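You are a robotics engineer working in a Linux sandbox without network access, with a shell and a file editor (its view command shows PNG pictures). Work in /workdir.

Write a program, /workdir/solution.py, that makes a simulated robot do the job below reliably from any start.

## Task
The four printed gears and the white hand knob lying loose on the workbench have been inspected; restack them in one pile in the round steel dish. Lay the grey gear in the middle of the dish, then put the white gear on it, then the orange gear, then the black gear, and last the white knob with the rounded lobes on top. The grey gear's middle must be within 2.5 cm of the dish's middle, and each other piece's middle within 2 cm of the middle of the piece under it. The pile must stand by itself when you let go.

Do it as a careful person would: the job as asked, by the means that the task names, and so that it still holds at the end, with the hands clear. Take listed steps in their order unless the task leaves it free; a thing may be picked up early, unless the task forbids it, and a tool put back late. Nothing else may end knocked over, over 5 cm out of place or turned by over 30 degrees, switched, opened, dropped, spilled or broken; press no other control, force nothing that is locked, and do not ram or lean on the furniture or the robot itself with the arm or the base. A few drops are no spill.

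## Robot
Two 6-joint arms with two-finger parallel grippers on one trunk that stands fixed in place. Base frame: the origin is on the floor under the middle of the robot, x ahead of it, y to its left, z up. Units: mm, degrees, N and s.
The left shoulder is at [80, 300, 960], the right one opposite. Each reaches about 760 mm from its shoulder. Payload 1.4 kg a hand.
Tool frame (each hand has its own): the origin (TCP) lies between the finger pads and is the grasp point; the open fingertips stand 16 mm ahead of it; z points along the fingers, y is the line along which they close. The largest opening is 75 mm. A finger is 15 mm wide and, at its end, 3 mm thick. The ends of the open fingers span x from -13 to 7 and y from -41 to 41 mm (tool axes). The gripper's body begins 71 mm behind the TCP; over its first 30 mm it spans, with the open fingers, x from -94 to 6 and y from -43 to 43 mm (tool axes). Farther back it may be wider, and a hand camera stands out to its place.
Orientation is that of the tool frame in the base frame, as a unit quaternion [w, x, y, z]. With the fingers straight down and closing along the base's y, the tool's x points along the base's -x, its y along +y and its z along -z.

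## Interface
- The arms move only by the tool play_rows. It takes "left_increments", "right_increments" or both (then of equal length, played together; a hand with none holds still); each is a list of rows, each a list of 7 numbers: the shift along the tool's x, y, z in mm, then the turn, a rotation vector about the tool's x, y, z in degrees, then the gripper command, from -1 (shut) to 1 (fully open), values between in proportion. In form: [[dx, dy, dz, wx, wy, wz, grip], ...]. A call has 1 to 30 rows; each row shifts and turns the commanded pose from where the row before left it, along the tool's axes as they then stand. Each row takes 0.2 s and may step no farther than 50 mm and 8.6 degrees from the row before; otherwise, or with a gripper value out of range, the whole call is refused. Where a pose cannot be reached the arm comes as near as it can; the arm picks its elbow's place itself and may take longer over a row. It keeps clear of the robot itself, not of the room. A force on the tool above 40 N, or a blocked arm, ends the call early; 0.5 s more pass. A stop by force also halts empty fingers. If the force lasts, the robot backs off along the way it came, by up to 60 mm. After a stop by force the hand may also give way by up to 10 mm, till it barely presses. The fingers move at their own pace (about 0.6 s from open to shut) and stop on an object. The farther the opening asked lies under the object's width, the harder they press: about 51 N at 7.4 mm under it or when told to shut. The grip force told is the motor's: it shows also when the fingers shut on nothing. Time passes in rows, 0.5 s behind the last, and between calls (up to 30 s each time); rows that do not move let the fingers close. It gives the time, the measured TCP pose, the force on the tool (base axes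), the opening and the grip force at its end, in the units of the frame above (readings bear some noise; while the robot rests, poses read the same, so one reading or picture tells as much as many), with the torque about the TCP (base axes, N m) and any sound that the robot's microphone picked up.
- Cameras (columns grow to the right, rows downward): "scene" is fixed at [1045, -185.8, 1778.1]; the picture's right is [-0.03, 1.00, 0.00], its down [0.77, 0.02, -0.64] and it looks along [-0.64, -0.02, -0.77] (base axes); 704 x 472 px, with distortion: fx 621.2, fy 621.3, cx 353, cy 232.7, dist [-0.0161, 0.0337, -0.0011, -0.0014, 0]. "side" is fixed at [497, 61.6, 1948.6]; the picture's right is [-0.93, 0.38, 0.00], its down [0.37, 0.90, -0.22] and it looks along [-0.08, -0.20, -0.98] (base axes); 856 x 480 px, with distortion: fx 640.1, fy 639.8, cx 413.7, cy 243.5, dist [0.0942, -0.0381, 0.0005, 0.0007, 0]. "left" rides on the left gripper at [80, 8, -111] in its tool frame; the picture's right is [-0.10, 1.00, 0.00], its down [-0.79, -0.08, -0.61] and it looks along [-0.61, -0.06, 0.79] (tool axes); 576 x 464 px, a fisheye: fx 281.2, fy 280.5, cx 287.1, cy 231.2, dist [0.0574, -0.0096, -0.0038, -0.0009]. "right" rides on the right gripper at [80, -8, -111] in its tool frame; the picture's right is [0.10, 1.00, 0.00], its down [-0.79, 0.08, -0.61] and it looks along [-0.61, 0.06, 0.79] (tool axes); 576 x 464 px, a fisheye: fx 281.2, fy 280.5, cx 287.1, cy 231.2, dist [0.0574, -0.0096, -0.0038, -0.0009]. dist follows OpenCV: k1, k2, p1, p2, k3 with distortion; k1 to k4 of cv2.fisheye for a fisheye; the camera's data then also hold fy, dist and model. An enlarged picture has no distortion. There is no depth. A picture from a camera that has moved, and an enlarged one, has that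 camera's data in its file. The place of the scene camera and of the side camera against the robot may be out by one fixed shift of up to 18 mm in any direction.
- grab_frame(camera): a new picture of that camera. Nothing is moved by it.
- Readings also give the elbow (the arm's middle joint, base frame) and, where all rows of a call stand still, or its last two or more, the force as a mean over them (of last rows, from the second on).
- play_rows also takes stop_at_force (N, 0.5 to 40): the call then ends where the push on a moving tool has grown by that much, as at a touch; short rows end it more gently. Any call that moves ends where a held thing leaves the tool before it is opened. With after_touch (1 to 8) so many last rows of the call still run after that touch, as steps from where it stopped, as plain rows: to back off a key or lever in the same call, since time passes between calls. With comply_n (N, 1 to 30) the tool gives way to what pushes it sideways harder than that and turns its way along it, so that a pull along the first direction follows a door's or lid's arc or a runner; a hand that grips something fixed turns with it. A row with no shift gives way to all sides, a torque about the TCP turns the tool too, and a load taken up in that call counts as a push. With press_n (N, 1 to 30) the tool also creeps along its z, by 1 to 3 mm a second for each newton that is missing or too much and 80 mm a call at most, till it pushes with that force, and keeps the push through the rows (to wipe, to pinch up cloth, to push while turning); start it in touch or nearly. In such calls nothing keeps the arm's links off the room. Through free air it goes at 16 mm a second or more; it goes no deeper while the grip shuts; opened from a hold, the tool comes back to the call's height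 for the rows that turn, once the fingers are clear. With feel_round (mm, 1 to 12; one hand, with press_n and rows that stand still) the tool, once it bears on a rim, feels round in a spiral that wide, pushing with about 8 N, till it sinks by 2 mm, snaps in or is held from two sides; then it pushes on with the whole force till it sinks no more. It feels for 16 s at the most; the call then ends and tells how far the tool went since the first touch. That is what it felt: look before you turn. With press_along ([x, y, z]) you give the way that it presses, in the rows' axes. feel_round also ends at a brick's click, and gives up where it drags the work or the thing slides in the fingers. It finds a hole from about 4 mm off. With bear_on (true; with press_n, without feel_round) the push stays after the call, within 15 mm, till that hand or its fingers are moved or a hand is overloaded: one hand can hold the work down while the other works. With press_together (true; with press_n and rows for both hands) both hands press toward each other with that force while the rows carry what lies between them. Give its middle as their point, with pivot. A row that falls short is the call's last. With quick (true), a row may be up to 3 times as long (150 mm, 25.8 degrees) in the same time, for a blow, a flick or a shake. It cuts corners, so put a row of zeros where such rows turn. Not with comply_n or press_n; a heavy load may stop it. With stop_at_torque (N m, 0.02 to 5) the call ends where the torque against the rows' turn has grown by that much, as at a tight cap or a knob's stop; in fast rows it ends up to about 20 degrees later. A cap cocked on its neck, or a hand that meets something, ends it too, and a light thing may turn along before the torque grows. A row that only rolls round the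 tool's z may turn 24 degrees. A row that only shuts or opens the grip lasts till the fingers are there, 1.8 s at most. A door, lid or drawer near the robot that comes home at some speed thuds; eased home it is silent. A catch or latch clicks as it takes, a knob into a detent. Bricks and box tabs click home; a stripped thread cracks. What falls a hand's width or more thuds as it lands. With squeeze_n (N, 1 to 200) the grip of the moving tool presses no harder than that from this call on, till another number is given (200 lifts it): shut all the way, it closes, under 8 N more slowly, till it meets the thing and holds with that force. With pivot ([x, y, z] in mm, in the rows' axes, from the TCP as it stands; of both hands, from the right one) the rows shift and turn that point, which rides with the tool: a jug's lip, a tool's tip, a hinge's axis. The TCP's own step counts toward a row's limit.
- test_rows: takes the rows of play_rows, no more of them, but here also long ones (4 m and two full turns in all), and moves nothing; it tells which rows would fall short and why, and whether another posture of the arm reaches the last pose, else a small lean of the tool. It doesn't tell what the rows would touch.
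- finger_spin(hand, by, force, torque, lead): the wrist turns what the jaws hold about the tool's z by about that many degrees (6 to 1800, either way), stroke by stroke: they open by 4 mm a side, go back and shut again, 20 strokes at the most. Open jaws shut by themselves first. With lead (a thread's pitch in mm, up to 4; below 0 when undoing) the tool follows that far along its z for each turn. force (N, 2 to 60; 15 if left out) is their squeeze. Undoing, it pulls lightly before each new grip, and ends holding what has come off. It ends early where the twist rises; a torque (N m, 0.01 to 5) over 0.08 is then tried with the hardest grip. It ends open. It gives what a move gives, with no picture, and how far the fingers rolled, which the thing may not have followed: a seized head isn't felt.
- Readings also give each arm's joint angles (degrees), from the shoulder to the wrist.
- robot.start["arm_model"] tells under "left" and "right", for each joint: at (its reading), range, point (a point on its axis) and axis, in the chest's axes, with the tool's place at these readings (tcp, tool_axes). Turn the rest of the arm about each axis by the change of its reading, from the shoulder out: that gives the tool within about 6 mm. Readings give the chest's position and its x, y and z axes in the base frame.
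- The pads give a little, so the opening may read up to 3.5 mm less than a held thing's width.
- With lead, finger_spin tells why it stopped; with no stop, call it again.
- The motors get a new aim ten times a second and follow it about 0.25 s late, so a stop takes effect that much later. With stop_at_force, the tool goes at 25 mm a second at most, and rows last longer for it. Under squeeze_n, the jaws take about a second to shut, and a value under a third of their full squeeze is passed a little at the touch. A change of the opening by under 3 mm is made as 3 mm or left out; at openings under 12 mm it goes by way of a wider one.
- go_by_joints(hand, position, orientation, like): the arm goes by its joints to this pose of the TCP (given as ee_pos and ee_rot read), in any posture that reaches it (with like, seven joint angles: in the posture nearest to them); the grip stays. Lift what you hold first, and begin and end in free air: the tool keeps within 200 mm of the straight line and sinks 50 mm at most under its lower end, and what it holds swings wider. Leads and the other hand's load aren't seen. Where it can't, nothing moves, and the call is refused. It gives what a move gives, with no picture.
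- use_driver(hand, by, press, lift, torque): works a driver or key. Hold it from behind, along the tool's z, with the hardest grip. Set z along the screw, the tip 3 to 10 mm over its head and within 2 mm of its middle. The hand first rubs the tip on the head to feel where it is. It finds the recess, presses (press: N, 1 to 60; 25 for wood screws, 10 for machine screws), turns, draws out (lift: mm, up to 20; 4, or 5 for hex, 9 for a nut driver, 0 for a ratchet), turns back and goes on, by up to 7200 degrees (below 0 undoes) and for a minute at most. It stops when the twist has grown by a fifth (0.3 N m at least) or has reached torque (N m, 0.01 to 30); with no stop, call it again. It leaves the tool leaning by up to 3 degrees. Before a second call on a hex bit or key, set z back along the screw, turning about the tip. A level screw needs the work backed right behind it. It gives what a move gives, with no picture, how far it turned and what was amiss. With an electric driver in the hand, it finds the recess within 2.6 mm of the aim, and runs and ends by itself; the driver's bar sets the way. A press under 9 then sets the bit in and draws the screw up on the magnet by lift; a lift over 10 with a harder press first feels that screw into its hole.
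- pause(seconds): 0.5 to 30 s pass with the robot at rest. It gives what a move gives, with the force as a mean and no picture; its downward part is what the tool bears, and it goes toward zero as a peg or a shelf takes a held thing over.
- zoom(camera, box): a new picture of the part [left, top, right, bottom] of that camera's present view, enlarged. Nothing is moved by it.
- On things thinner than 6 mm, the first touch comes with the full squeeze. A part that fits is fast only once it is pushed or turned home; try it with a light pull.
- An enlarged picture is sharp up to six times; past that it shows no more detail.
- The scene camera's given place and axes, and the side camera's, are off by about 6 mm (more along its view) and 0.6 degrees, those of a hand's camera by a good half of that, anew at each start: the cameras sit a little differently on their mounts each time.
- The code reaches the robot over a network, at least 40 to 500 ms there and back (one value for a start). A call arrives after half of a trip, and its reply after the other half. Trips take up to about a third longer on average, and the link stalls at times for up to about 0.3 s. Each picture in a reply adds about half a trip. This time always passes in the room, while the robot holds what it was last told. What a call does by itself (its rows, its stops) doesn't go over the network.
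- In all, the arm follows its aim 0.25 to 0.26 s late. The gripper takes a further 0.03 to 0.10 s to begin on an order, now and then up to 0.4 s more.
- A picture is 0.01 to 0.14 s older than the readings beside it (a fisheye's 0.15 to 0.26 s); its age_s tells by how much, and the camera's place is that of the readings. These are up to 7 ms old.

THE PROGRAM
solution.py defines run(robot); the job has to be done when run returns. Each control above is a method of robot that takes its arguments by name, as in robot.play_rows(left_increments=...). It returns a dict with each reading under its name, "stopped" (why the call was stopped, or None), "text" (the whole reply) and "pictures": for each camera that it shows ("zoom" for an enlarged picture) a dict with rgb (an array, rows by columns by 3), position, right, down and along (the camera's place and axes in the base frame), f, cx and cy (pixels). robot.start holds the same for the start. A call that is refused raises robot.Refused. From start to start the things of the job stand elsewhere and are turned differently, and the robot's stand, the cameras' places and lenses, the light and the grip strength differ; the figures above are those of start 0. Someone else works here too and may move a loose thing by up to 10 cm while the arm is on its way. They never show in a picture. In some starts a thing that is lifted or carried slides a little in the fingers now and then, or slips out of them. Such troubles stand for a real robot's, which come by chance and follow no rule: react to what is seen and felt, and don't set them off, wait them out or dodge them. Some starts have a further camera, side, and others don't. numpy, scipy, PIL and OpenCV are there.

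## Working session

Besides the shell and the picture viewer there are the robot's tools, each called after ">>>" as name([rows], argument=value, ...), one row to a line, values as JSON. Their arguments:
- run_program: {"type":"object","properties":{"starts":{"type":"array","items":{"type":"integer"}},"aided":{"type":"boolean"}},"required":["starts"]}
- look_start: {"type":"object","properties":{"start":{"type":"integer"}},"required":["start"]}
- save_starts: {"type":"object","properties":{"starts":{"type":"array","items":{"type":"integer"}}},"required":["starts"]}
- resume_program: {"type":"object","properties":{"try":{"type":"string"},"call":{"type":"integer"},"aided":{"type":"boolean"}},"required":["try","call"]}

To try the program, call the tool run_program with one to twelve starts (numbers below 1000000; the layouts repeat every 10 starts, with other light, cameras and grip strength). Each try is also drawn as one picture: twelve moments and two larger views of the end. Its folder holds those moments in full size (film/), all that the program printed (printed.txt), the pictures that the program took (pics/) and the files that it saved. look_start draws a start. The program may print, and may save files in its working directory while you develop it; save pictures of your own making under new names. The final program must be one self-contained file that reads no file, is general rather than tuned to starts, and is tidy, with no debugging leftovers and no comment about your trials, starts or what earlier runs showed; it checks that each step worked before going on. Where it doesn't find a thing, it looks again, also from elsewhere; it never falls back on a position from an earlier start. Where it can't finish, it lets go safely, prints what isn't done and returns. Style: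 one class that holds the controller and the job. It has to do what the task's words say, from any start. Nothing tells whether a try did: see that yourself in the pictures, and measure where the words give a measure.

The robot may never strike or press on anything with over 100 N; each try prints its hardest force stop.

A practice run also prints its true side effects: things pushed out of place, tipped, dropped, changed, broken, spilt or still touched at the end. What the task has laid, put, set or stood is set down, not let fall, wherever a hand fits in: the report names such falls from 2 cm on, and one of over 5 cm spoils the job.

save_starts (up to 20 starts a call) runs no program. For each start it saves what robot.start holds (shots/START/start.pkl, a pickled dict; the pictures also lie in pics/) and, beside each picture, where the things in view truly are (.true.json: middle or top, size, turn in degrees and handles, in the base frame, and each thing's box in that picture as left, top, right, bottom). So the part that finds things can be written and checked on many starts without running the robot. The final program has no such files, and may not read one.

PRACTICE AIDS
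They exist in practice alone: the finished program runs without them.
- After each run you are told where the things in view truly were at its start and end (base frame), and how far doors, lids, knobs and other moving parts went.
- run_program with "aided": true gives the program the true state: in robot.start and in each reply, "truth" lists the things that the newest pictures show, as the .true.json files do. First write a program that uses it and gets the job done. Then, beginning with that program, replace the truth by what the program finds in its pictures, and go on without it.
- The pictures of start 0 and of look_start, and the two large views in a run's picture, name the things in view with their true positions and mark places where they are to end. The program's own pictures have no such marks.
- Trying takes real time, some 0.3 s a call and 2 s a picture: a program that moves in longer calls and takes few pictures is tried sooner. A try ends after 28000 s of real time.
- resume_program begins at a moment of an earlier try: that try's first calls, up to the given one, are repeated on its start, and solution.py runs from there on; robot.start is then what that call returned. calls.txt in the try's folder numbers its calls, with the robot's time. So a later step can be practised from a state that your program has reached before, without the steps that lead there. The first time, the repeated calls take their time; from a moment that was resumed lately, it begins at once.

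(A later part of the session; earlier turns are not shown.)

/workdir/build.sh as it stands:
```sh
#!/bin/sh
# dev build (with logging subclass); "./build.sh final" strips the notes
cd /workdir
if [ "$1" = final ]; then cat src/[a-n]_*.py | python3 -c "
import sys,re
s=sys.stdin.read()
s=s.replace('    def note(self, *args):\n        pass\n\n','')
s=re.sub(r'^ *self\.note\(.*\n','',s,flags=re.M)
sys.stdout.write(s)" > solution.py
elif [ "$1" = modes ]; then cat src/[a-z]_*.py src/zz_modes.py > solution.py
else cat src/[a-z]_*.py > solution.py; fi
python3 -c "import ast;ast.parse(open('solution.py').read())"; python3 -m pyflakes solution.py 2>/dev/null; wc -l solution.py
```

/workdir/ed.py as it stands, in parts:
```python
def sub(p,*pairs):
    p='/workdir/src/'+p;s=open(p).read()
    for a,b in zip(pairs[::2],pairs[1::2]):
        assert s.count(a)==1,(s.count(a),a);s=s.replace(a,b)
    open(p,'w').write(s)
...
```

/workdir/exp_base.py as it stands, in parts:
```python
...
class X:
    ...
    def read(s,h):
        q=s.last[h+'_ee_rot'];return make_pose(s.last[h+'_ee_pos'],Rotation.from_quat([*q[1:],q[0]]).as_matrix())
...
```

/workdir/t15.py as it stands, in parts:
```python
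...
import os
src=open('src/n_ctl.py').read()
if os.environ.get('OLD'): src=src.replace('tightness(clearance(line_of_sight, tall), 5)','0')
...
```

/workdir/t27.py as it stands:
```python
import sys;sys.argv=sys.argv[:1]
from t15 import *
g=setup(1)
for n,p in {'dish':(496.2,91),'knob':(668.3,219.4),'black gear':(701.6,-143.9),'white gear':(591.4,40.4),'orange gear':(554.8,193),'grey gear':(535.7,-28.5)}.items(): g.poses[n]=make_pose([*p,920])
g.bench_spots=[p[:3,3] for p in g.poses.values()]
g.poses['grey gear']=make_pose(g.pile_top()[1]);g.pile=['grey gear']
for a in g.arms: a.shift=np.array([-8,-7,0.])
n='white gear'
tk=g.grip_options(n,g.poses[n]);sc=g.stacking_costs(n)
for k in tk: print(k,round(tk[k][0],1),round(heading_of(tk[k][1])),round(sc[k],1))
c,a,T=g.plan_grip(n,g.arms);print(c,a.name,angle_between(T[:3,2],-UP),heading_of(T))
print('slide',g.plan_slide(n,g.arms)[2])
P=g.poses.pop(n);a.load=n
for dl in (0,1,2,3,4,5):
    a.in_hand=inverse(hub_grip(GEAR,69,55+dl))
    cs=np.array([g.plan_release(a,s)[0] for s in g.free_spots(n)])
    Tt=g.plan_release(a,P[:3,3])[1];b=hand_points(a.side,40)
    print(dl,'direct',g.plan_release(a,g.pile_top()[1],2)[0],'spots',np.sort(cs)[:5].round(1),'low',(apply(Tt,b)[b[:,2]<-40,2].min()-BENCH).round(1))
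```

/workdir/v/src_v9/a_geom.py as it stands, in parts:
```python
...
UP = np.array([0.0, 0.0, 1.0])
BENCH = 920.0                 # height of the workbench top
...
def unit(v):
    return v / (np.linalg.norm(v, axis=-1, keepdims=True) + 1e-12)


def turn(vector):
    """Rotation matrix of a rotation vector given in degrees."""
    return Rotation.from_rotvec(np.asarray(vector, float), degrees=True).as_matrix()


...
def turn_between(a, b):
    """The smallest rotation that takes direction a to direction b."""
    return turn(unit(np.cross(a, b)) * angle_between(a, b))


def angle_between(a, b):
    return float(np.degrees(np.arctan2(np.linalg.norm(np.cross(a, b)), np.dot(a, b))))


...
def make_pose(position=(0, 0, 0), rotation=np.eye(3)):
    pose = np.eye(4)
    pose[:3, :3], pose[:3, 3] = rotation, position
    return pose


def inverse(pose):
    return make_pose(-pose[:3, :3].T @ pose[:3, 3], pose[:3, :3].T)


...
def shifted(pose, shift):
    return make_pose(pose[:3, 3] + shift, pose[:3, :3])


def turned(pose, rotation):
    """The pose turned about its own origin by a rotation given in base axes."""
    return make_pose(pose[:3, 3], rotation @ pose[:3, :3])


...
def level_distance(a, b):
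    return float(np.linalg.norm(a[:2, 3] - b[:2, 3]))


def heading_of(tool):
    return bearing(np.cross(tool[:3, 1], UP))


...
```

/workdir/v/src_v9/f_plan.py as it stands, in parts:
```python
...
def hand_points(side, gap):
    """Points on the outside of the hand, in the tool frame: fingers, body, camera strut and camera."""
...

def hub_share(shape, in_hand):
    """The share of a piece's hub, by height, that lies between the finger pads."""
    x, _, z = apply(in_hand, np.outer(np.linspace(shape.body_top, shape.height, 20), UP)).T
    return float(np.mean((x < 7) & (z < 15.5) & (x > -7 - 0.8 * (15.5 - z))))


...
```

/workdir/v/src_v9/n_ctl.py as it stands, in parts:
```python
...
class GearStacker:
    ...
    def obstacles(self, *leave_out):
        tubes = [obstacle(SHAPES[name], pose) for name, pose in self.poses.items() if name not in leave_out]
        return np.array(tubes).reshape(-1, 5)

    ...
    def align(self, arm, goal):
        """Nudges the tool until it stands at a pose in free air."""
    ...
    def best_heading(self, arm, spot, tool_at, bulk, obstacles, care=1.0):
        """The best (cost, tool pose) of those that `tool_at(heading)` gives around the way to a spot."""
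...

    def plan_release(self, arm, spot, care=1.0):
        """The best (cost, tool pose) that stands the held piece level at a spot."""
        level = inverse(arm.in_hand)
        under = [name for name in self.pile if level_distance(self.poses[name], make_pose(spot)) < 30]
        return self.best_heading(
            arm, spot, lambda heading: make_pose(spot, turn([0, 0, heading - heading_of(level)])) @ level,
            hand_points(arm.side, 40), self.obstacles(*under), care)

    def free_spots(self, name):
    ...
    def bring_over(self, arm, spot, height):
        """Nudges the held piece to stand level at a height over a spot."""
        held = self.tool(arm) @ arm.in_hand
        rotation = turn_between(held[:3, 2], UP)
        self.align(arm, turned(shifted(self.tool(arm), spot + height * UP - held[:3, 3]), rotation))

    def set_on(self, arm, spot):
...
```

```bash
cd /workdir; cat ed.py; python3 - <<'EOF'
from ed import *
f='src/n_ctl.py'
sub(f,'''    def plan_release(self, arm, spot, care=1.0):
        """The best (cost, tool pose) that stands the held piece level at a spot."""
        level = inverse(arm.in_hand)
        under = [name for name in self.pile if level_distance(self.poses[name], make_pose(spot)) < 30]
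        return self.best_heading(
            arm, spot, lambda heading: make_pose(spot, turn([0, 0, heading - heading_of(level)])) @ level,
            hand_points(arm.side, 40), self.obstacles(*under), care)
''','''    def plan_release(self, arm, spot, care=1.0):
        """The best (cost, tool pose) that stands the held piece at a spot."""
        under = [name for name in self.pile if level_distance(self.poses[name], make_pose(spot)) < 30]
        return self.best_heading(arm, spot, lambda heading: release_pose(arm.in_hand, spot, heading),
                                 hand_points(arm.side, 40), self.obstacles(*under), care)
''')
sub(f,'''        """Nudges the held piece to stand level at a height over a spot."""
        held = self.tool(arm) @ arm.in_hand
        rotation = turn_between(held[:3, 2], UP)
        self.align(arm, turned(shifted(self.tool(arm), spot + height * UP - held[:3, 3]), rotation))
''','''        """Nudges the held piece to hang at a height over a spot."""
        self.align(arm, shifted(release_pose(arm.in_hand, spot, heading_of(self.tool(arm))), height * UP))
''')
sub('src/f_plan.py','''def hub_share(shape, in_hand):''','''def release_pose(in_hand, spot, heading):
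    """The tool's pose that stands a held piece at a spot, as level as keeps the hand's body off the bench."""
    tool = inverse(in_hand)
    excess = max(0.0, angle_between(tool[:3, 2], -UP) - 55 - (spot[2] - BENCH) / 3)
    tool = make_pose(rotation=turn(excess * unit(np.cross(tool[:3, 2], -UP)))) @ tool
    return make_pose(spot, turn([0, 0, heading - heading_of(tool)])) @ tool


def hub_share(shape, in_hand):''')
EOF
grep -n "turned(" src/*.py; cat lib.py; python3 t27.py | tail -7; nproc; (python3 t15.py > v/t15_nom.txt 2>&1 &) ; (python3 t15.py 1 60 d > v/t15_d.txt 2>&1 &); (python3 t15.py 2 60 > v/t15_r.txt 2>&1 &); sleep 240; cat v/t15_nom.txt
```

```text
def sub(p,*pairs):
    p='/workdir/src/'+p;s=open(p).read()
    for a,b in zip(pairs[::2],pairs[1::2]):
        assert s.count(a)==1,(s.count(a),a);s=s.replace(a,b)
    open(p,'w').write(s)
def fn(p,name,new):
    """replace a whole function/method"""
    import re
    p='/workdir/src/'+p;s=open(p).read()
    m=re.search(r'^( *)def '+name+r'\(.*\n(?:\1 .*\n|\n(?=\1 ))*',s,flags=re.M);assert m,name
    e=m.end()
    if not new:
        while s[e:e+1]=='\n': e+=1
    open(p,'w').write(s[:m.start()]+new.lstrip('\n')+s[e:])
src/a_geom.py:79:def turned(pose, rotation):
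src/d_fit.py:77:            pose = turned(shifted(pose, step[:3]), turn(step[3:]))
src/d_fit.py:108:    poses = [turned(shifted(guess, d * along), turn(t * coarse["right"])) @ spin
src/n_ctl.py:229:        pose = turned(pose, turn_between(pose[:3, 2], UP))
src/n_ctl.py:619:        self.align(arm, turned(shifted(self.tool(arm), spot + height * UP - held[:3, 3]), rotation))
import glob,pickle,json,time,sys
for _f in sorted(glob.glob('/workdir/src/[a-m]_*.py')): exec(compile(open(_f).read(),_f,'exec'))
def load(f):
    d=json.load(open(f.replace('.png','.json')));d={k:(np.array(v) if isinstance(v,list) else v) for k,v in d.items()}
    d['rgb']=cv2.imread(f)[:,:,::-1].copy();return d
def draw(pic,shape,pose,hide=None,txt='',W=400,half=None):
    half=half or shape.radius*1.45
    v=aimed_view(pic,middle(shape,pose),half,W/2/half);im=np.ascontiguousarray((255*(v['rgb'][:,:,::-1]/255)**.7).astype(np.uint8))
    px,n,l=project_edges(v,visible_edges(shape,pose,v['position'],hide),pose)
    for p in px: cv2.circle(im,(int(p[0]*16),int(p[1]*16)),10,(0,0,255),-1,cv2.LINE_AA,4)
    cv2.putText(im,txt,(3,14),0,.45,(0,255,255),1)
    return cv2.resize(im,(W,W))
def sheet(ims,cols,f='/workdir/v/m.png'):
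    ims=list(ims)
    while len(ims)%cols: ims.append(0*ims[0])
    cv2.imwrite(f,np.vstack([np.hstack(ims[j:j+cols]) for j in range(0,len(ims),cols)]))
np.set_printoptions(precision=2,suppress=True,linewidth=200)
def plot(series,title,W=300,H=220):
    im=np.full((H,W,3),255,np.uint8);a=np.concatenate([np.ravel(s) for s in series]);lo,hi=a.min(),a.max()+1e-9
    for s,c in zip(series,[(0,0,0),(255,0,0),(0,0,255),(0,160,0)]):
        p=np.c_[np.linspace(5,W-5,len(s)),H-8-(np.array(s)-lo)/(hi-lo)*(H-30)].astype(np.int32);cv2.polylines(im,[p],False,c,1,cv2.LINE_AA)
        for q in p: cv2.circle(im,tuple(map(int,q)),2,c,-1)
    cv2.putText(im,f'{title} [{lo:.1f},{hi:.1f}]',(3,14),0,.45,(0,0,0),1);return im
def scat(x,y,title,R=2.5,W=330,c=None):
    im=np.full((W,W,3),255,np.uint8);f=lambda a,b:(int(W/2+a/R*W/2),int(W/2-b/R*W/2))
    for k in range(-int(R),int(R)+1): g=(120,)*3 if k==0 else (225,)*3;cv2.line(im,f(k,-R),f(k,R),g);cv2.line(im,f(-R,k),f(R,k),g)
    cv2.line(im,f(-R,-R),f(R,R),(200,200,200))
    for i,(a,b) in enumerate(zip(x,y)): cv2.circle(im,f(a,b),2,[(255,0,0),(0,0,255),(0,150,0),(0,0,0)][0 if c is None else int(c[i])%4],-1)
    cv2.putText(im,title,(3,14),0,.45,(0,0,0),1);return im
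slide [568.2 -17.9 920. ]
0 direct 66.26360165257427 spots [0.7 0.7 0.7 0.7 0.7] low 9.5
1 direct 76.98231487484195 spots [1.3 1.3 1.3 1.3 1.3] low 6.6
2 direct 89.32496155278874 spots [3.7 3.7 3.7 3.7 3.8] low 3.7
3 direct 100.20170618657991 spots [51.1 51.1 51.1 51.1 51.1] low 0.8
4 direct 100.82706650708464 spots [79.9 80.  80.  80.  80. ] low -2.1
5 direct 101.70290673727484 spots [108.8 108.8 108.8 108.8 108.8] low -5.0
2
0  | r 0.2/0.5 l22 h0 | r 0.4/0.4 l28 h0 | r 0.6/0.3 l39 h-24 | r 0.4/0.2 l50 h0 | l 0.3/0.4 l50 h0 True 2.8
1  | r 0.5/0.9 l34 h0 | l 0.9/0.8 l43 h-24 | l 0.2/0.3 l34 h0 | r 1.2/0.3 l55 h0 | l 0.4/0.2 l50 h0 True 3.2
2  | r 0.3/0.5 l22 h0 | r 0.6/0.4 l28 h0 | r 0.2/0.3 l34 h-12 | r 0.3/0.2 l47 h0 | r 0.4/0.2 l39 h-24 True 3.5
3  | l 0.4/0.6 l28 h0 | l 2.0/65.6 l55 h36 RELAY | l 0.3/0.5 l34 h0 | l 0.2/0.3 l39 h0 | l 0.8/0.2 l53 h0 | l 0.6/0.2 l43 h-24 True 6.4
4  | r 0.2/0.5 l22 h0 | r 0.3/0.4 l34 h0 | r 0.7/0.3 l34 h-12 | r 0.3/0.2 l43 h0 | r 0.5/0.2 l47 h24 True 2.6
5  | r 0.2/0.4 l22 h0 | r 0.4/0.3 l28 h0 | r 0.5/0.3 l47 h0 | r 0.4/0.2 l50 h0 | r 0.4/0.2 l39 h-24 True 3.2
6  | r 0.4/0.5 l22 h12 | r 0.3/0.4 l28 h0 | r 0.4/0.3 l28 h-12 | r 0.4/0.2 l43 h0 | r 0.4/0.2 l43 h-12 True 3.0
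7  | r 0.5/0.6 l28 h12 | r 0.5/0.5 l34 h12 | r 0.7/0.3 l34 h-12 | r 0.6/0.2 l53 h0 | r 1.2/0.2 l55 h-24 True 3.9
8  | r 0.3/0.6 l28 h0 | r 0.7/0.8 l43 h12 | r 0.4/0.3 l43 h-12 | r 0.3/0.2 l43 h0 | r 0.9/0.2 l53 h-12 True 2.9
9  | r 0.2/0.5 l28 h0 | r 0.3/0.4 l34 h0 | l 0.3/0.5 l47 h0 | r 0.3/0.2 l47 h0 | l 0.3/0.5 l50 h0 True 2.9Traceback (most recent call last):
  File "<stdin>", line 3, in <module>
  File "/workdir/ed.py", line 2, in sub
    p='/workdir/src/'+p;s=open(p).read()
                          ~~~~^^^
FileNotFoundError: [Errno 2] No such file or directory: '/workdir/src/src/n_ctl.py'
```

```bash
cd /workdir; tail -4 v/t15_d.txt v/t15_r.txt 2>/dev/null || (tail -n 4 v/t15_d.txt; tail -n 4 v/t15_r.txt); python3 - <<'EOF'
from ed import *
f='n_ctl.py'
sub(f,'''    def plan_release(self, arm, spot, care=1.0):
        """The best (cost, tool pose) that stands the held piece level at a spot."""
        level = inverse(arm.in_hand)
        under = [name for name in self.pile if level_distance(self.poses[name], make_pose(spot)) < 30]
        return self.best_heading(
            arm, spot, lambda heading: make_pose(spot, turn([0, 0, heading - heading_of(level)])) @ level,
            hand_points(arm.side, 40), self.obstacles(*under), care)
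''','''    def plan_release(self, arm, spot, care=1.0):
        """The best (cost, tool pose) that stands the held piece at a spot."""
        under = [name for name in self.pile if level_distance(self.poses[name], make_pose(spot)) < 30]
        return self.best_heading(arm, spot, lambda heading: release_pose(arm.in_hand, spot, heading),
                                 hand_points(arm.side, 40), self.obstacles(*under), care)
''')
sub(f,'''        """Nudges the held piece to stand level at a height over a spot."""
        held = self.tool(arm) @ arm.in_hand
        rotation = turn_between(held[:3, 2], UP)
        self.align(arm, turned(shifted(self.tool(arm), spot + height * UP - held[:3, 3]), rotation))
''','''        """Nudges the held piece to hang at a height over a spot."""
        self.align(arm, shifted(release_pose(arm.in_hand, spot, heading_of(self.tool(arm))), height * UP))
''')
sub('f_plan.py','''def hub_share(shape, in_hand):''','''def release_pose(in_hand, spot, heading):
    """The tool's pose that stands a held piece at a spot, as level as keeps the hand's body off the bench."""
    tool = inverse(in_hand)
    excess = max(0.0, angle_between(tool[:3, 2], -UP) - 55 - (spot[2] - BENCH) / 3)
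    tool = make_pose(rotation=turn(excess * unit(np.cross(tool[:3, 2], -UP)))) @ tool
    return make_pose(spot, turn([0, 0, heading - heading_of(tool)])) @ tool


def hub_share(shape, in_hand):''')
EOF
python3 t27.py | tail -7; pgrep -af t15.py
```

```text
bad 0 drag 5 relay 6 of 60 least visible [0.69, 0.81, 0.89, 1.0, 1.0, 1.0, 1.0, 1.0, 1.0, 1.0, 1.0, 1.0, 1.0, 1.0]
bad 0 drag 8 relay 6 of 60 least visible [1, 1, 1, 1, 1, 1, 1, 1, 1, 1, 1, 1, 1, 1]
slide [568.2 -17.9 920. ]
0 direct 66.26360165257427 spots [0.7 0.7 0.7 0.7 0.7] low 9.5
1 direct 76.98231487484195 spots [0.7 0.7 0.7 0.7 0.7] low 9.4
2 direct 89.32496155278874 spots [0.7 0.7 0.7 0.7 0.7] low 9.4
3 direct 100.20170618657991 spots [0.7 0.7 0.7 0.7 0.7] low 9.4
4 direct 100.82706650708464 spots [0.7 0.7 0.7 0.7 0.8] low 9.3
5 direct 101.70290673727484 spots [0.7 0.7 0.7 0.7 0.8] low 9.2
```

```bash
cd /workdir; cp -r src v/src_v10; ./build.sh; cat src/zz_hard.py >> solution.py
```

```text
1452 solution.py
```

>>> run_program(starts=[71,81,83], aided=true)

```text
start 71: the program ran to its end; ended at 371 s after 227 calls; force stops 0; side effects: none; picture: runs/026_start71/film.png
truly, at the start (base frame, mm): printed gear middle [544.0, -22.0, 931.0], turned -89.0 degrees; scrap dish middle [411.0, 88.0, 941.0], turned -40.0 degrees; printed gear middle [600.0, 47.0, 931.0], turned 125.0 degrees; printed gear middle [565.0, 203.0, 931.0], turned -109.0 degrees; printed gear middle [709.0, -140.0, 931.0], turned -161.0 degrees; printed knob middle [680.0, 228.0, 934.0], turned 175.0 degrees; pliers middle [565.0, -3.0, 712.0], turned -40.0 degrees; cross screwdriver middle [675.0, 67.0, 719.0], turned -47.0 degrees; top bench drawer middle [666.0, -13.0, 743.0], slid to 0.0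 (shut 0.0, open 380.0)
truly, at the end (base frame, mm): printed gear middle [442.0, 83.0, 945.0], turned -85.0 degrees; scrap dish middle [441.0, 81.0, 941.0], turned -28.0 degrees; printed gear middle [442.0, 83.0, 967.0], turned 144.0 degrees; printed gear middle [441.0, 82.0, 989.0], turned -128.0 degrees; printed gear middle [442.0, 83.0, 1011.0], turned -129.0 degrees; printed knob middle [442.0, 83.0, 1036.0], turned 151.0 degrees
truly, parts that move: top bench drawer slides from 0 (shut) to 380 (open) mm: 0 at the start, 0 to 0 on the way, 0 at the end; middle bench drawer slides from 0 (shut) to 380 (open) mm: 0 at the start, 0 to 0 on the way, 0 at the end; cleaner pump slides from 0 (shut) to 13 (open) mm: -0 at the start, -0 to -0 on the way, -0 at the end
arranged True
Done: the pile stands in the dish.
pile 5 calls 201

start 81: the program ran to its end; ended at 483 s after 252 calls; force stops 0; side effects: none; picture: runs/026_start81/film.png
truly, at the start (base frame, mm): printed gear middle [544.0, -22.0, 931.0], turned -89.0 degrees; scrap dish middle [411.0, 88.0, 941.0], turned -40.0 degrees; printed gear middle [600.0, 47.0, 931.0], turned 125.0 degrees; printed gear middle [565.0, 203.0, 931.0], turned -109.0 degrees; printed gear middle [709.0, -140.0, 931.0], turned -161.0 degrees; printed knob middle [680.0, 228.0, 934.0], turned 175.0 degrees; cross screwdriver middle [675.0, 67.0, 719.0], turned -47.0 degrees; top bench drawer middle [666.0, -13.0, 743.0], slid to 0.0 (shut 0.0, open 380.0)
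truly, at the end (base frame, mm): printed gear middle [499.0, 103.0, 945.0], turned -83.0 degrees; scrap dish middle [501.0, 101.0, 941.0], turned -43.0 degrees; printed gear middle [499.0, 103.0, 967.0], turned 111.0 degrees; printed gear middle [499.0, 102.0, 989.0], turned -97.0 degrees; printed gear middle [498.0, 103.0, 1011.0], turned -133.0 degrees; printed knob middle [498.0, 103.0, 1036.0], turned 169.0 degrees
truly, parts that move: top bench drawer slides from 0 (shut) to 380 (open) mm: 0 at the start, 0 to 0 on the way, 0 at the end; middle bench drawer slides from 0 (shut) to 380 (open) mm: 0 at the start, 0 to 0 on the way, 0 at the end; cleaner pump slides from 0 (shut) to 13 (open) mm: -0 at the start, -0 to -0 on the way, -0 at the end
Setback: the dish is not where it was.
arranged True
Done: the pile stands in the dish.
pile 5 calls 214

start 83: the program ran to its end; ended at 448 s after 309 calls; force stops 0; side effects: none; picture: runs/026_start83/film.png
truly, at the start (base frame, mm): printed gear middle [544.0, 165.0, 931.0], turned 146.0 degrees; scrap dish middle [479.0, 312.0, 941.0], turned 57.0 degrees; printed gear middle [697.0, 304.0, 931.0], turned 139.0 degrees; printed gear middle [559.0, 523.0, 931.0], turned 38.0 degrees; printed gear middle [672.0, 63.0, 931.0], turned -78.0 degrees; printed knob middle [617.0, 406.0, 934.0], turned 140.0 degrees
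truly, at the end (base frame, mm): printed gear middle [478.0, 313.0, 945.0], turned 164.0 degrees; scrap dish middle [479.0, 312.0, 941.0], turned 57.0 degrees; printed gear middle [480.0, 313.0, 967.0], turned 175.0 degrees; printed gear middle [481.0, 313.0, 989.0], turned 15.0 degrees; printed gear middle [482.0, 313.0, 1011.0], turned -53.0 degrees; printed knob middle [482.0, 311.0, 1036.0], turned -156.0 degrees
truly, parts that move: top bench drawer slides from 0 (shut) to 380 (open) mm: 0 at the start, 0 to 0 on the way, 0 at the end; cleaner pump slides from 0 (shut) to 13 (open) mm: -0 at the start, -0 to -0 on the way, -0 at the end; middle bench drawer slides from 0 (shut) to 380 (open) mm: 0 at the start, 0 to 0 on the way, 0 at the end
arranged True
Setback: the knob is not where it was.
Done: the pile stands in the dish.
pile 5 calls 251
```

```bash
cd /workdir; for s in 71 81 83; do echo == $s; grep -E "plan |direct|relay|slide|SETBACK|down " runs/026_start$s/log.txt | cut -c1-130; done; cat src/z_dbg.py
```

```text
== 71
12 62 plan grey gear [532.  -31.8 948.5] 0.49 lean 34 head 42 
16 84 plan grey gear [532.  -31.8 948.5] 0.52 lean 34 head 42 
30 103 direct grey gear [0. 0. 0.] 1.04  
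42 119 down grey gear [-0.2  0.   0.2] 1.68  
47 125 plan white gear [587.5  45.  947.8] 0.96 lean 43 head -50 
53 144 plan white gear [587.5  45.  947.8] 0.86 lean 43 head -50 
68 163 direct white gear [0. 0. 0.] 0.75  
80 182 down white gear [0.6 0.8 0.2] 0.83  
85 188 plan orange gear [549.9 194.1 948.5] 0.28 lean 34 head -12 
88 193 plan orange gear [549.9 194.1 948.5] 0.28 lean 34 head -12 
103 211 direct orange gear [0. 0. 0.] 0.36  
116 231 down orange gear [-0.5 -0.5  0.3] 1.14  
121 237 plan black gear [ 694.5 -145.6  946.5] 0.84 lean 53 head 14 
126 255 plan black gear [ 694.5 -145.6  946.5] 0.99 lean 53 head 14 
139 274 direct black gear [0. 0. 0.] 0.32  
151 294 down black gear [0.2 0.7 0.1] 0.87  
156 300 plan knob [661.4 220.3 948.5] 0.37 lean 50 head -8 
161 317 plan knob [661.4 220.3 948.5] 0.37 lean 50 head -8 
178 335 direct knob [0. 0. 0.] 0.19  
191 355 down knob [0.2 0.2 0.4] 0.42  
== 81
12 99 plan grey gear [538.  -11.9 948.5] 2.88 lean 34 head -21 
16 121 plan grey gear [538.5 -11.  948.5] 4.05 lean 34 head -33 
35 150 direct grey gear [0. 0. 0.] 0.84  
49 172 down grey gear [-0.2  0.7 -0.7] 0.03  
54 180 plan white gear [594.9  48.3 946.2] 5.74 lean 55 head 57 
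59 199 plan white gear [595.2  48.8 946.9] 6.53 lean 50 head 57 
76 226 direct white gear [0. 0. 0.] 1.94  
89 251 down white gear [-0.5  0.3  0.9] 0.89  
94 259 plan orange gear [560.  211.9 948.1] 0.97 lean 39 head -34 
99 277 plan orange gear [560.  211.9 948.1] 0.98 lean 39 head -34 
115 303 direct orange gear [0. 0. 0.] 0.4  
128 324 down orange gear [-0.7 -0.7  0.8] 0.78  
133 331 plan black gear [ 698.3 -132.8  946.5] 0.66 lean 53 head 15 
138 349 plan black gear [ 698.3 -132.8  946.5] 0.99 lean 53 head 15 
152 370 direct black gear [0. 0. 0.] 0.68  
166 394 down black gear [-0.4  0.8  0.4] 1.19  
171 401 plan knob [672.  235.7 948.5] 0.45 lean 50 head -18 
176 421 plan knob [672.  235.7 948.5] 0.46 lean 50 head -18 
190 439 direct knob [0. 0. 0.] 0.26  
204 463 down knob [-0.1 -1.   0.3] 0.18  
== 83
12 91 plan grey gear [531.4 164.7 948.7] 0.35 lean 28 head -16 
15 106 plan grey gear [531.4 164.7 948.7] 0.36 lean 28 head -16 
33 128 direct grey gear [0. 0. 0.] 0.55  
47 147 down grey gear [ 1.6  0.6 -0.7] 0.98  
52 153 plan white gear [711.3 357.1 946.2] 1.88 lean 55 head 5 
55 161 plan white gear [711.3 357.1 946.2] 1.92 lean 55 head 5 
71 181 direct white gear [0. 0. 0.] 62.89  
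71 181 relay white gear [577.4 134.8 920. ] 1.62  
83 201 plan white gear [579.2 133.8 948.5] 0.48 lean 34 head -18 
86 206 plan white gear [579.2 133.8 948.5] 0.45 lean 34 head -18 
103 227 direct white gear [0. 0. 0.] 0.42  
116 248 down white gear [ 1.6 -0.2  0.1] 0.69  
121 255 plan orange gear [546.2 514.9 948.1] 0.22 lean 39 head 24 
124 261 plan orange gear [546.2 514.9 948.1] 0.22 lean 39 head 24 
139 280 direct orange gear [0. 0. 0.] 0.29  
152 299 down orange gear [ 0.8 -1.3  0. ] 0.05  
157 306 plan black gear [656.9  65.5 946.5] 0.67 lean 53 head -21 
160 314 plan black gear [656.9  65.5 946.5] 0.71 lean 53 head -21 
176 332 direct black gear [0. 0. 0.] 0.2  
189 352 down black gear [ 0.4 -0.3  0.4] 0.34  
194 359 plan knob [603.1 403.3 949.7] 0.58 lean 39 head -13 
197 366 plan knob [602.6 403.4 949.4] 0.55 lean 43 head -13 
201 371 SETBACK RuntimeError: the knob is not where it was
209 380 plan knob [505.7 411.4 947.8] 8.3 lean 55 head -62 
212 393 plan knob [505.7 411.4 947.8] 8.23 lean 55 head -62 
228 412 direct knob [0. 0. 0.] 0.17  
241 432 down knob [ 0.5 -1.3  0.6] 0.24  


import pickle,time,traceback
np.set_printoptions(precision=1,suppress=True,linewidth=200)
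class Dbg(GearStacker):
    def __init__(s,robot):
        s.f=open('log.txt','w');s.notes=[];s.nudges=[];s.truth=robot.start.get('truth');s.n=0
        for m in('play_rows','zoom','grab_frame','go_by_joints','pause'):
            def w(f):
                def g(**k):
                    s.n+=1;r=f(**k)
                    if r.get('truth') and k.get('camera')=='scene' and 'box' not in k: s.truth=r['truth'];s.log('TRUTH',[(*map(int,t['centre']),t['tilt']) for t in s.truth if t['name'][:7] in('printed','scrap d')])
                    if r.get('stopped'): s.log('STOPPED',r['stopped'],r['text'][:300])
                    return r
                return g
            setattr(s,'_'+m,w(getattr(robot,m)))
        super().__init__(SimpleNamespace(start=robot.start,Refused=robot.Refused,play_rows=s._play_rows,zoom=s._zoom,grab_frame=s._grab_frame,go_by_joints=s._go_by_joints,pause=s._pause))
    def log(s,*a): print(s.n,round(s.reading['clock']),*a,file=s.f,flush=True)
    def note(s,tag,name,pic,pose,support):
        if tag=='setback':
            s.log('SETBACK',traceback.format_exc().splitlines()[-1]);s.overview('scene');return
        arm=[a for a in s.arms if pic is not None and np.linalg.norm(pic['position']-s.tool(a)[:3,3])<200]
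        ex=''
        if tag=='plan': ex=f'lean {angle_between(pose[:3,2],-UP):.0f} head {bearing(pose[:3,2]):.0f}'
        elif tag=='load': ex=f'inhand {apply(inverse(s.tool(arm[0])),apply(pose,[0,0,17]))} tilt {turn_vector(turn_between(UP,pose[:3,2]))[:2]} gap {s.gap(arm[0])}'
        elif pic is not None and name in s.poses: ex=f'd {pose[:3,3]-s.poses[name][:3,3]} tilt {turn_vector(turn_between(UP,pose[:3,2]))[:2]}'
        s.log(tag,name,pose[:3,3],round(float(support),2),ex,f'#{len(s.notes)}' if pic is not None and name else '')
        if pic is not None and name:
            e=visible_edges(SHAPES[name],pose,np.asarray(pic['position'],float),s.screens(name,arm[0] if arm else None))
            s.notes.append(dict(tag=tag,name=name,pic=dict(pic,rgb=cv2.imencode('.png',pic['rgb'])[1]),pose=pose,support=support,edges=e,poses=dict(s.poses),n=s.n,
                arm=arm and dict(tool=s.tool(arm[0]),gap=s.gap(arm[0]),load=arm[0].load,in_hand=arm[0].in_hand)))
    def nudge(s,arm,error):
        t=s.tool(arm);super().nudge(arm,error);s.log('   nudge',error[:3],'got',pose_error(t,s.tool(arm))[:3],'F',s.reading[arm.name+'_ft_force'],'J3',s.reading[arm.name+'_joint angles'][3])
    def move(s,arm,*w,**k):
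        super().move(arm,*w,**k);s.log('  move',arm.name,w[-1][:3,3],'err',-pose_error(s.tool(arm),w[-1]))
def run(robot):
    d=Dbg(robot)
    try: d.run()
    except Exception: print(traceback.format_exc()[-600:])
    pickle.dump(d.nudges,open('nudges.pkl','wb'));pickle.dump(d.notes,open('notes.pkl','wb'));print('pile',len(d.pile),'calls',d.n)
```

View /workdir/runs/026_start81/film.png

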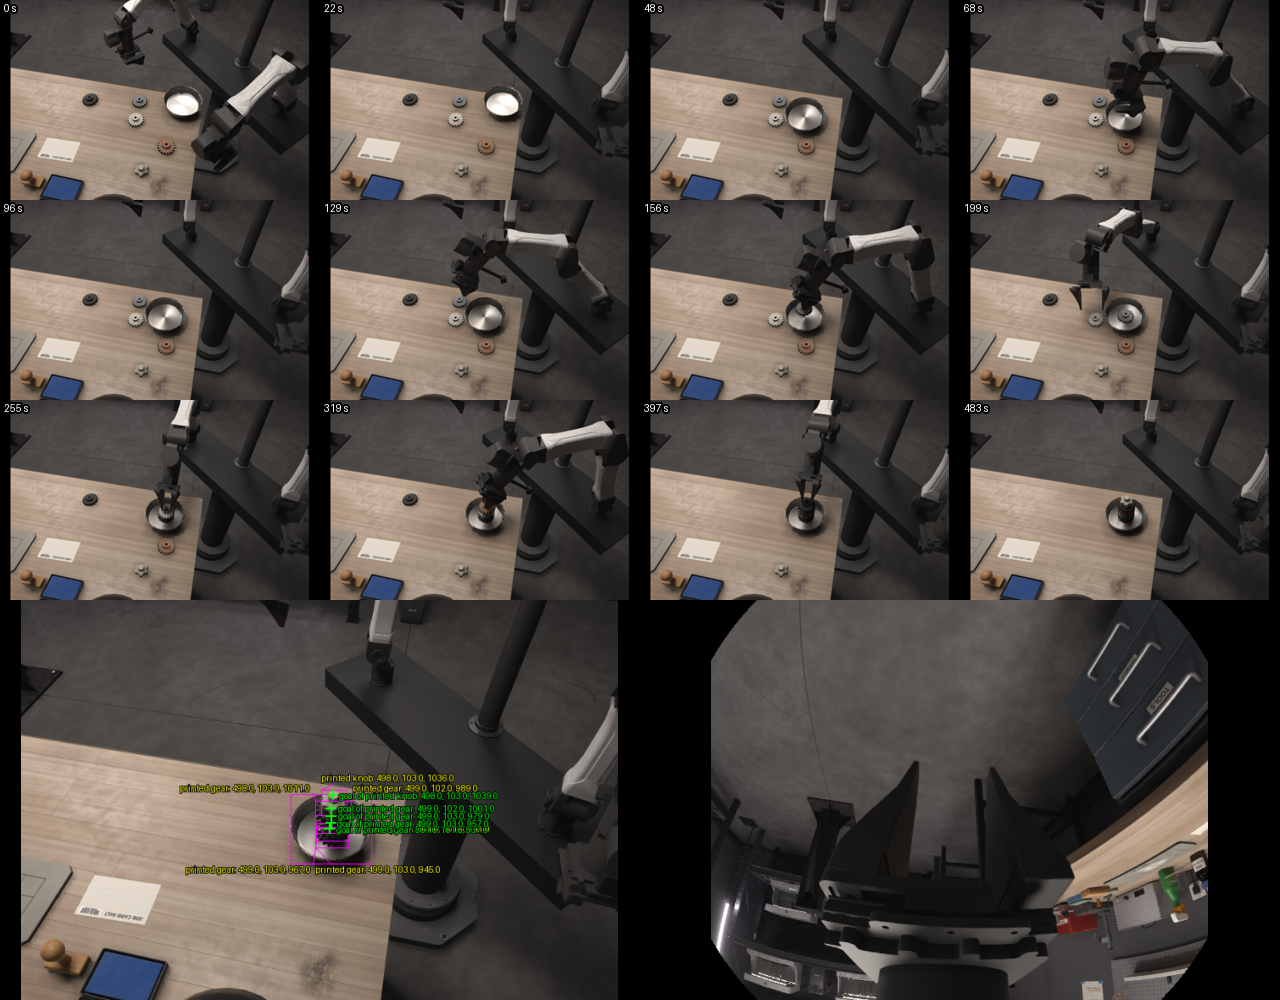

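```bash
cd /workdir; ./build.sh final; awk 'length>120{print FILENAME": "FNR": "length}' solution.py; grep -n -E "note|truth|pickle|open\(|start [0-9]|TODO|debug" solution.py; grep -n "^class \|^def run" solution.py; python3 - <<'EOF'
import ast,re
s=open('/workdir/solution.py').read();t=ast.parse(s)
names=[n.name for n in ast.walk(t) if isinstance(n,(ast.FunctionDef,ast.ClassDef))]+[x.id for n in t.body if isinstance(n,ast.Assign) for x in n.targets if isinstance(x,ast.Name)]+[a.asname or a.name for n in t.body if isinstance(n,(ast.Import,ast.ImportFrom)) for a in n.names]
print('unused:',[n for n in names if len(re.findall(r'\b'+n+r'\b',s))<2])
for f in ast.walk(t):
    if isinstance(f,ast.FunctionDef):
        st={n.id for n in ast.walk(f) if isinstance(n,ast.Name) and isinstance(n.ctx,ast.Store)}|{a.arg for a in f.args.args}
        ld={n.id for n in ast.walk(f) if isinstance(n,ast.Name) and isinstance(n.ctx,ast.Load)}
        if st-ld-{'_','self'}: print(f.name,st-ld-{'_','self'})
EOF
cp solution.py v/final_v10.py; sed -n 106,200p solution.py
```

```text
1391 solution.py
658:class GearStacker:
1390:def run(robot):
unused: ['__init__']

# ---------------------------------------------------------------- cameras

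def camera_axes(picture):
    return np.array([picture["right"], picture["down"], picture["along"]], float)


def project(picture, points):
    """Pixel coordinates of base frame points."""
    local = (np.asarray(points, float) - picture["position"]) @ camera_axes(picture).T
    x, y, z = local[..., 0], local[..., 1], local[..., 2]
    k = picture.get("dist")
    if picture.get("model") == "fisheye":
        r = np.hypot(x, y) + 1e-9
        t = np.arctan2(r, z)
        scale = t * np.polyval([k[3], k[2], k[1], k[0], 1], np.minimum(t, 1.4) ** 2) / r
        x, y = x * scale, y * scale
    else:
        x, y = x / np.maximum(z, 1.0), y / np.maximum(z, 1.0)
        if k is not None:
            r2 = np.minimum(x * x + y * y, 1.5)
            radial = np.polyval([k[4], k[1], k[0], 1], r2)
            x, y = (x * radial + 2 * k[2] * x * y + k[3] * (r2 + 2 * x * x),
                    y * radial + 2 * k[3] * x * y + k[2] * (r2 + 2 * y * y))
    return np.stack([picture["cx"] + picture["f"] * x,
                     picture["cy"] + picture.get("fy", picture["f"]) * y], -1)


def pixel_rays(view, pixels):
    """Rays of unit depth through pixels of a distortion-free view."""
    flat = (np.asarray(pixels, float) - [view["cx"], view["cy"]]) / view["f"]
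    return flat @ camera_axes(view)[:2] + view["along"]


def in_frame(picture, pixels, margin=0):
    rows, columns = picture["rgb"].shape[:2]
    return np.all((pixels >= margin) & (pixels <= [columns - 1 - margin, rows - 1 - margin]), -1)


def sample(image, pixels):
    """Bilinear samples of an image at a 2-D array of pixel coordinates."""
    return cv2.remap(image, pixels.astype(np.float32), None, cv2.INTER_LINEAR,
                     borderMode=cv2.BORDER_REPLICATE)


def aimed_view(picture, centre, half, scale):
    """Resamples a picture to an upright pinhole view of `half` mm around a point, at `scale` px/mm,
    and adds the structure tensor of its colour gradients."""
    position = np.asarray(picture["position"], float)
    along = unit(centre - position)
    right = unit(np.cross(along, [1e-3, 0, 1]))
    size = 2 * int(half * scale) + 1
    view = dict(position=position, right=right, down=np.cross(along, right), along=along,
                f=scale * np.linalg.norm(centre - position), cx=size // 2, cy=size // 2, scale=scale)
    grid = np.dstack(np.meshgrid(np.arange(size), np.arange(size)))
    pixels = project(picture, position + 100 * pixel_rays(view, grid))
    source = picture["rgb"].astype(np.float32)
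    shrink = np.linalg.norm(pixels[size // 2, size // 2 + 1] - pixels[size // 2, size // 2])
    if shrink > 1.3:
        source = cv2.GaussianBlur(source, (0, 0), 0.4 * min(shrink, 10))
    view["rgb"] = sample(source, pixels)
    view["valid"] = in_frame(picture, pixels, 1).astype(np.float32)
    tone = 16 * np.sqrt(cv2.GaussianBlur(view["rgb"], (0, 0), 0.8 + 0.15 * scale) + 4)
    gx, gy = (cv2.Sobel(tone, cv2.CV_32F, *order, scale=1 / 8) for order in ((1, 0), (0, 1)))
    view["tensor"] = np.dstack([(gx * gx).mean(2), (gx * gy).mean(2), (gy * gy).mean(2)])
    view["light"] = (tone * tone).mean(2)
    view["tensor"] *= view["valid"][..., None]
    energy = (view["tensor"][..., 0] + view["tensor"][..., 2])[view["valid"] > 0]
    view["grain"] = max(0.25, float(np.sqrt(np.percentile(energy, 35)))) if energy.size else 1.0
    return view


def edge_evidence(tensor, nx, ny, grain):
    """Gradient strength along a normal, and how far (0 to 1) it speaks for an edge with that normal."""
    xx, xy, yy = tensor[..., 0], tensor[..., 1], tensor[..., 2]
    across = np.maximum(xx * nx * nx + 2 * xy * nx * ny + yy * ny * ny, 0)
    return np.sqrt(across), across / (across + (3 * grain) ** 2) * (across / (xx + yy + 1e-9)) ** 3


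# ---------------------------------------------------------------- shapes (origin: middle of the foot)

def outline(repeats, profile):
    """Polygon made of a repeated run of (degrees, radius) corners."""
    polar = np.array([(a + k * 360 / repeats, r) for k in range(repeats) for a, r in profile])
    angles = np.radians(polar[:, 0])
    return polar[:, 1:] * np.c_[np.cos(angles), np.sin(angles)]


def circle(radius):
    return outline(int(np.clip(3 * radius, 16, 96)), [(0, radius)])


def line_samples(starts, ends, spacing=2.5):
    """Rows of point, direction and length for short pieces of straight lines."""
    rows = [np.zeros((0, 7))]
```

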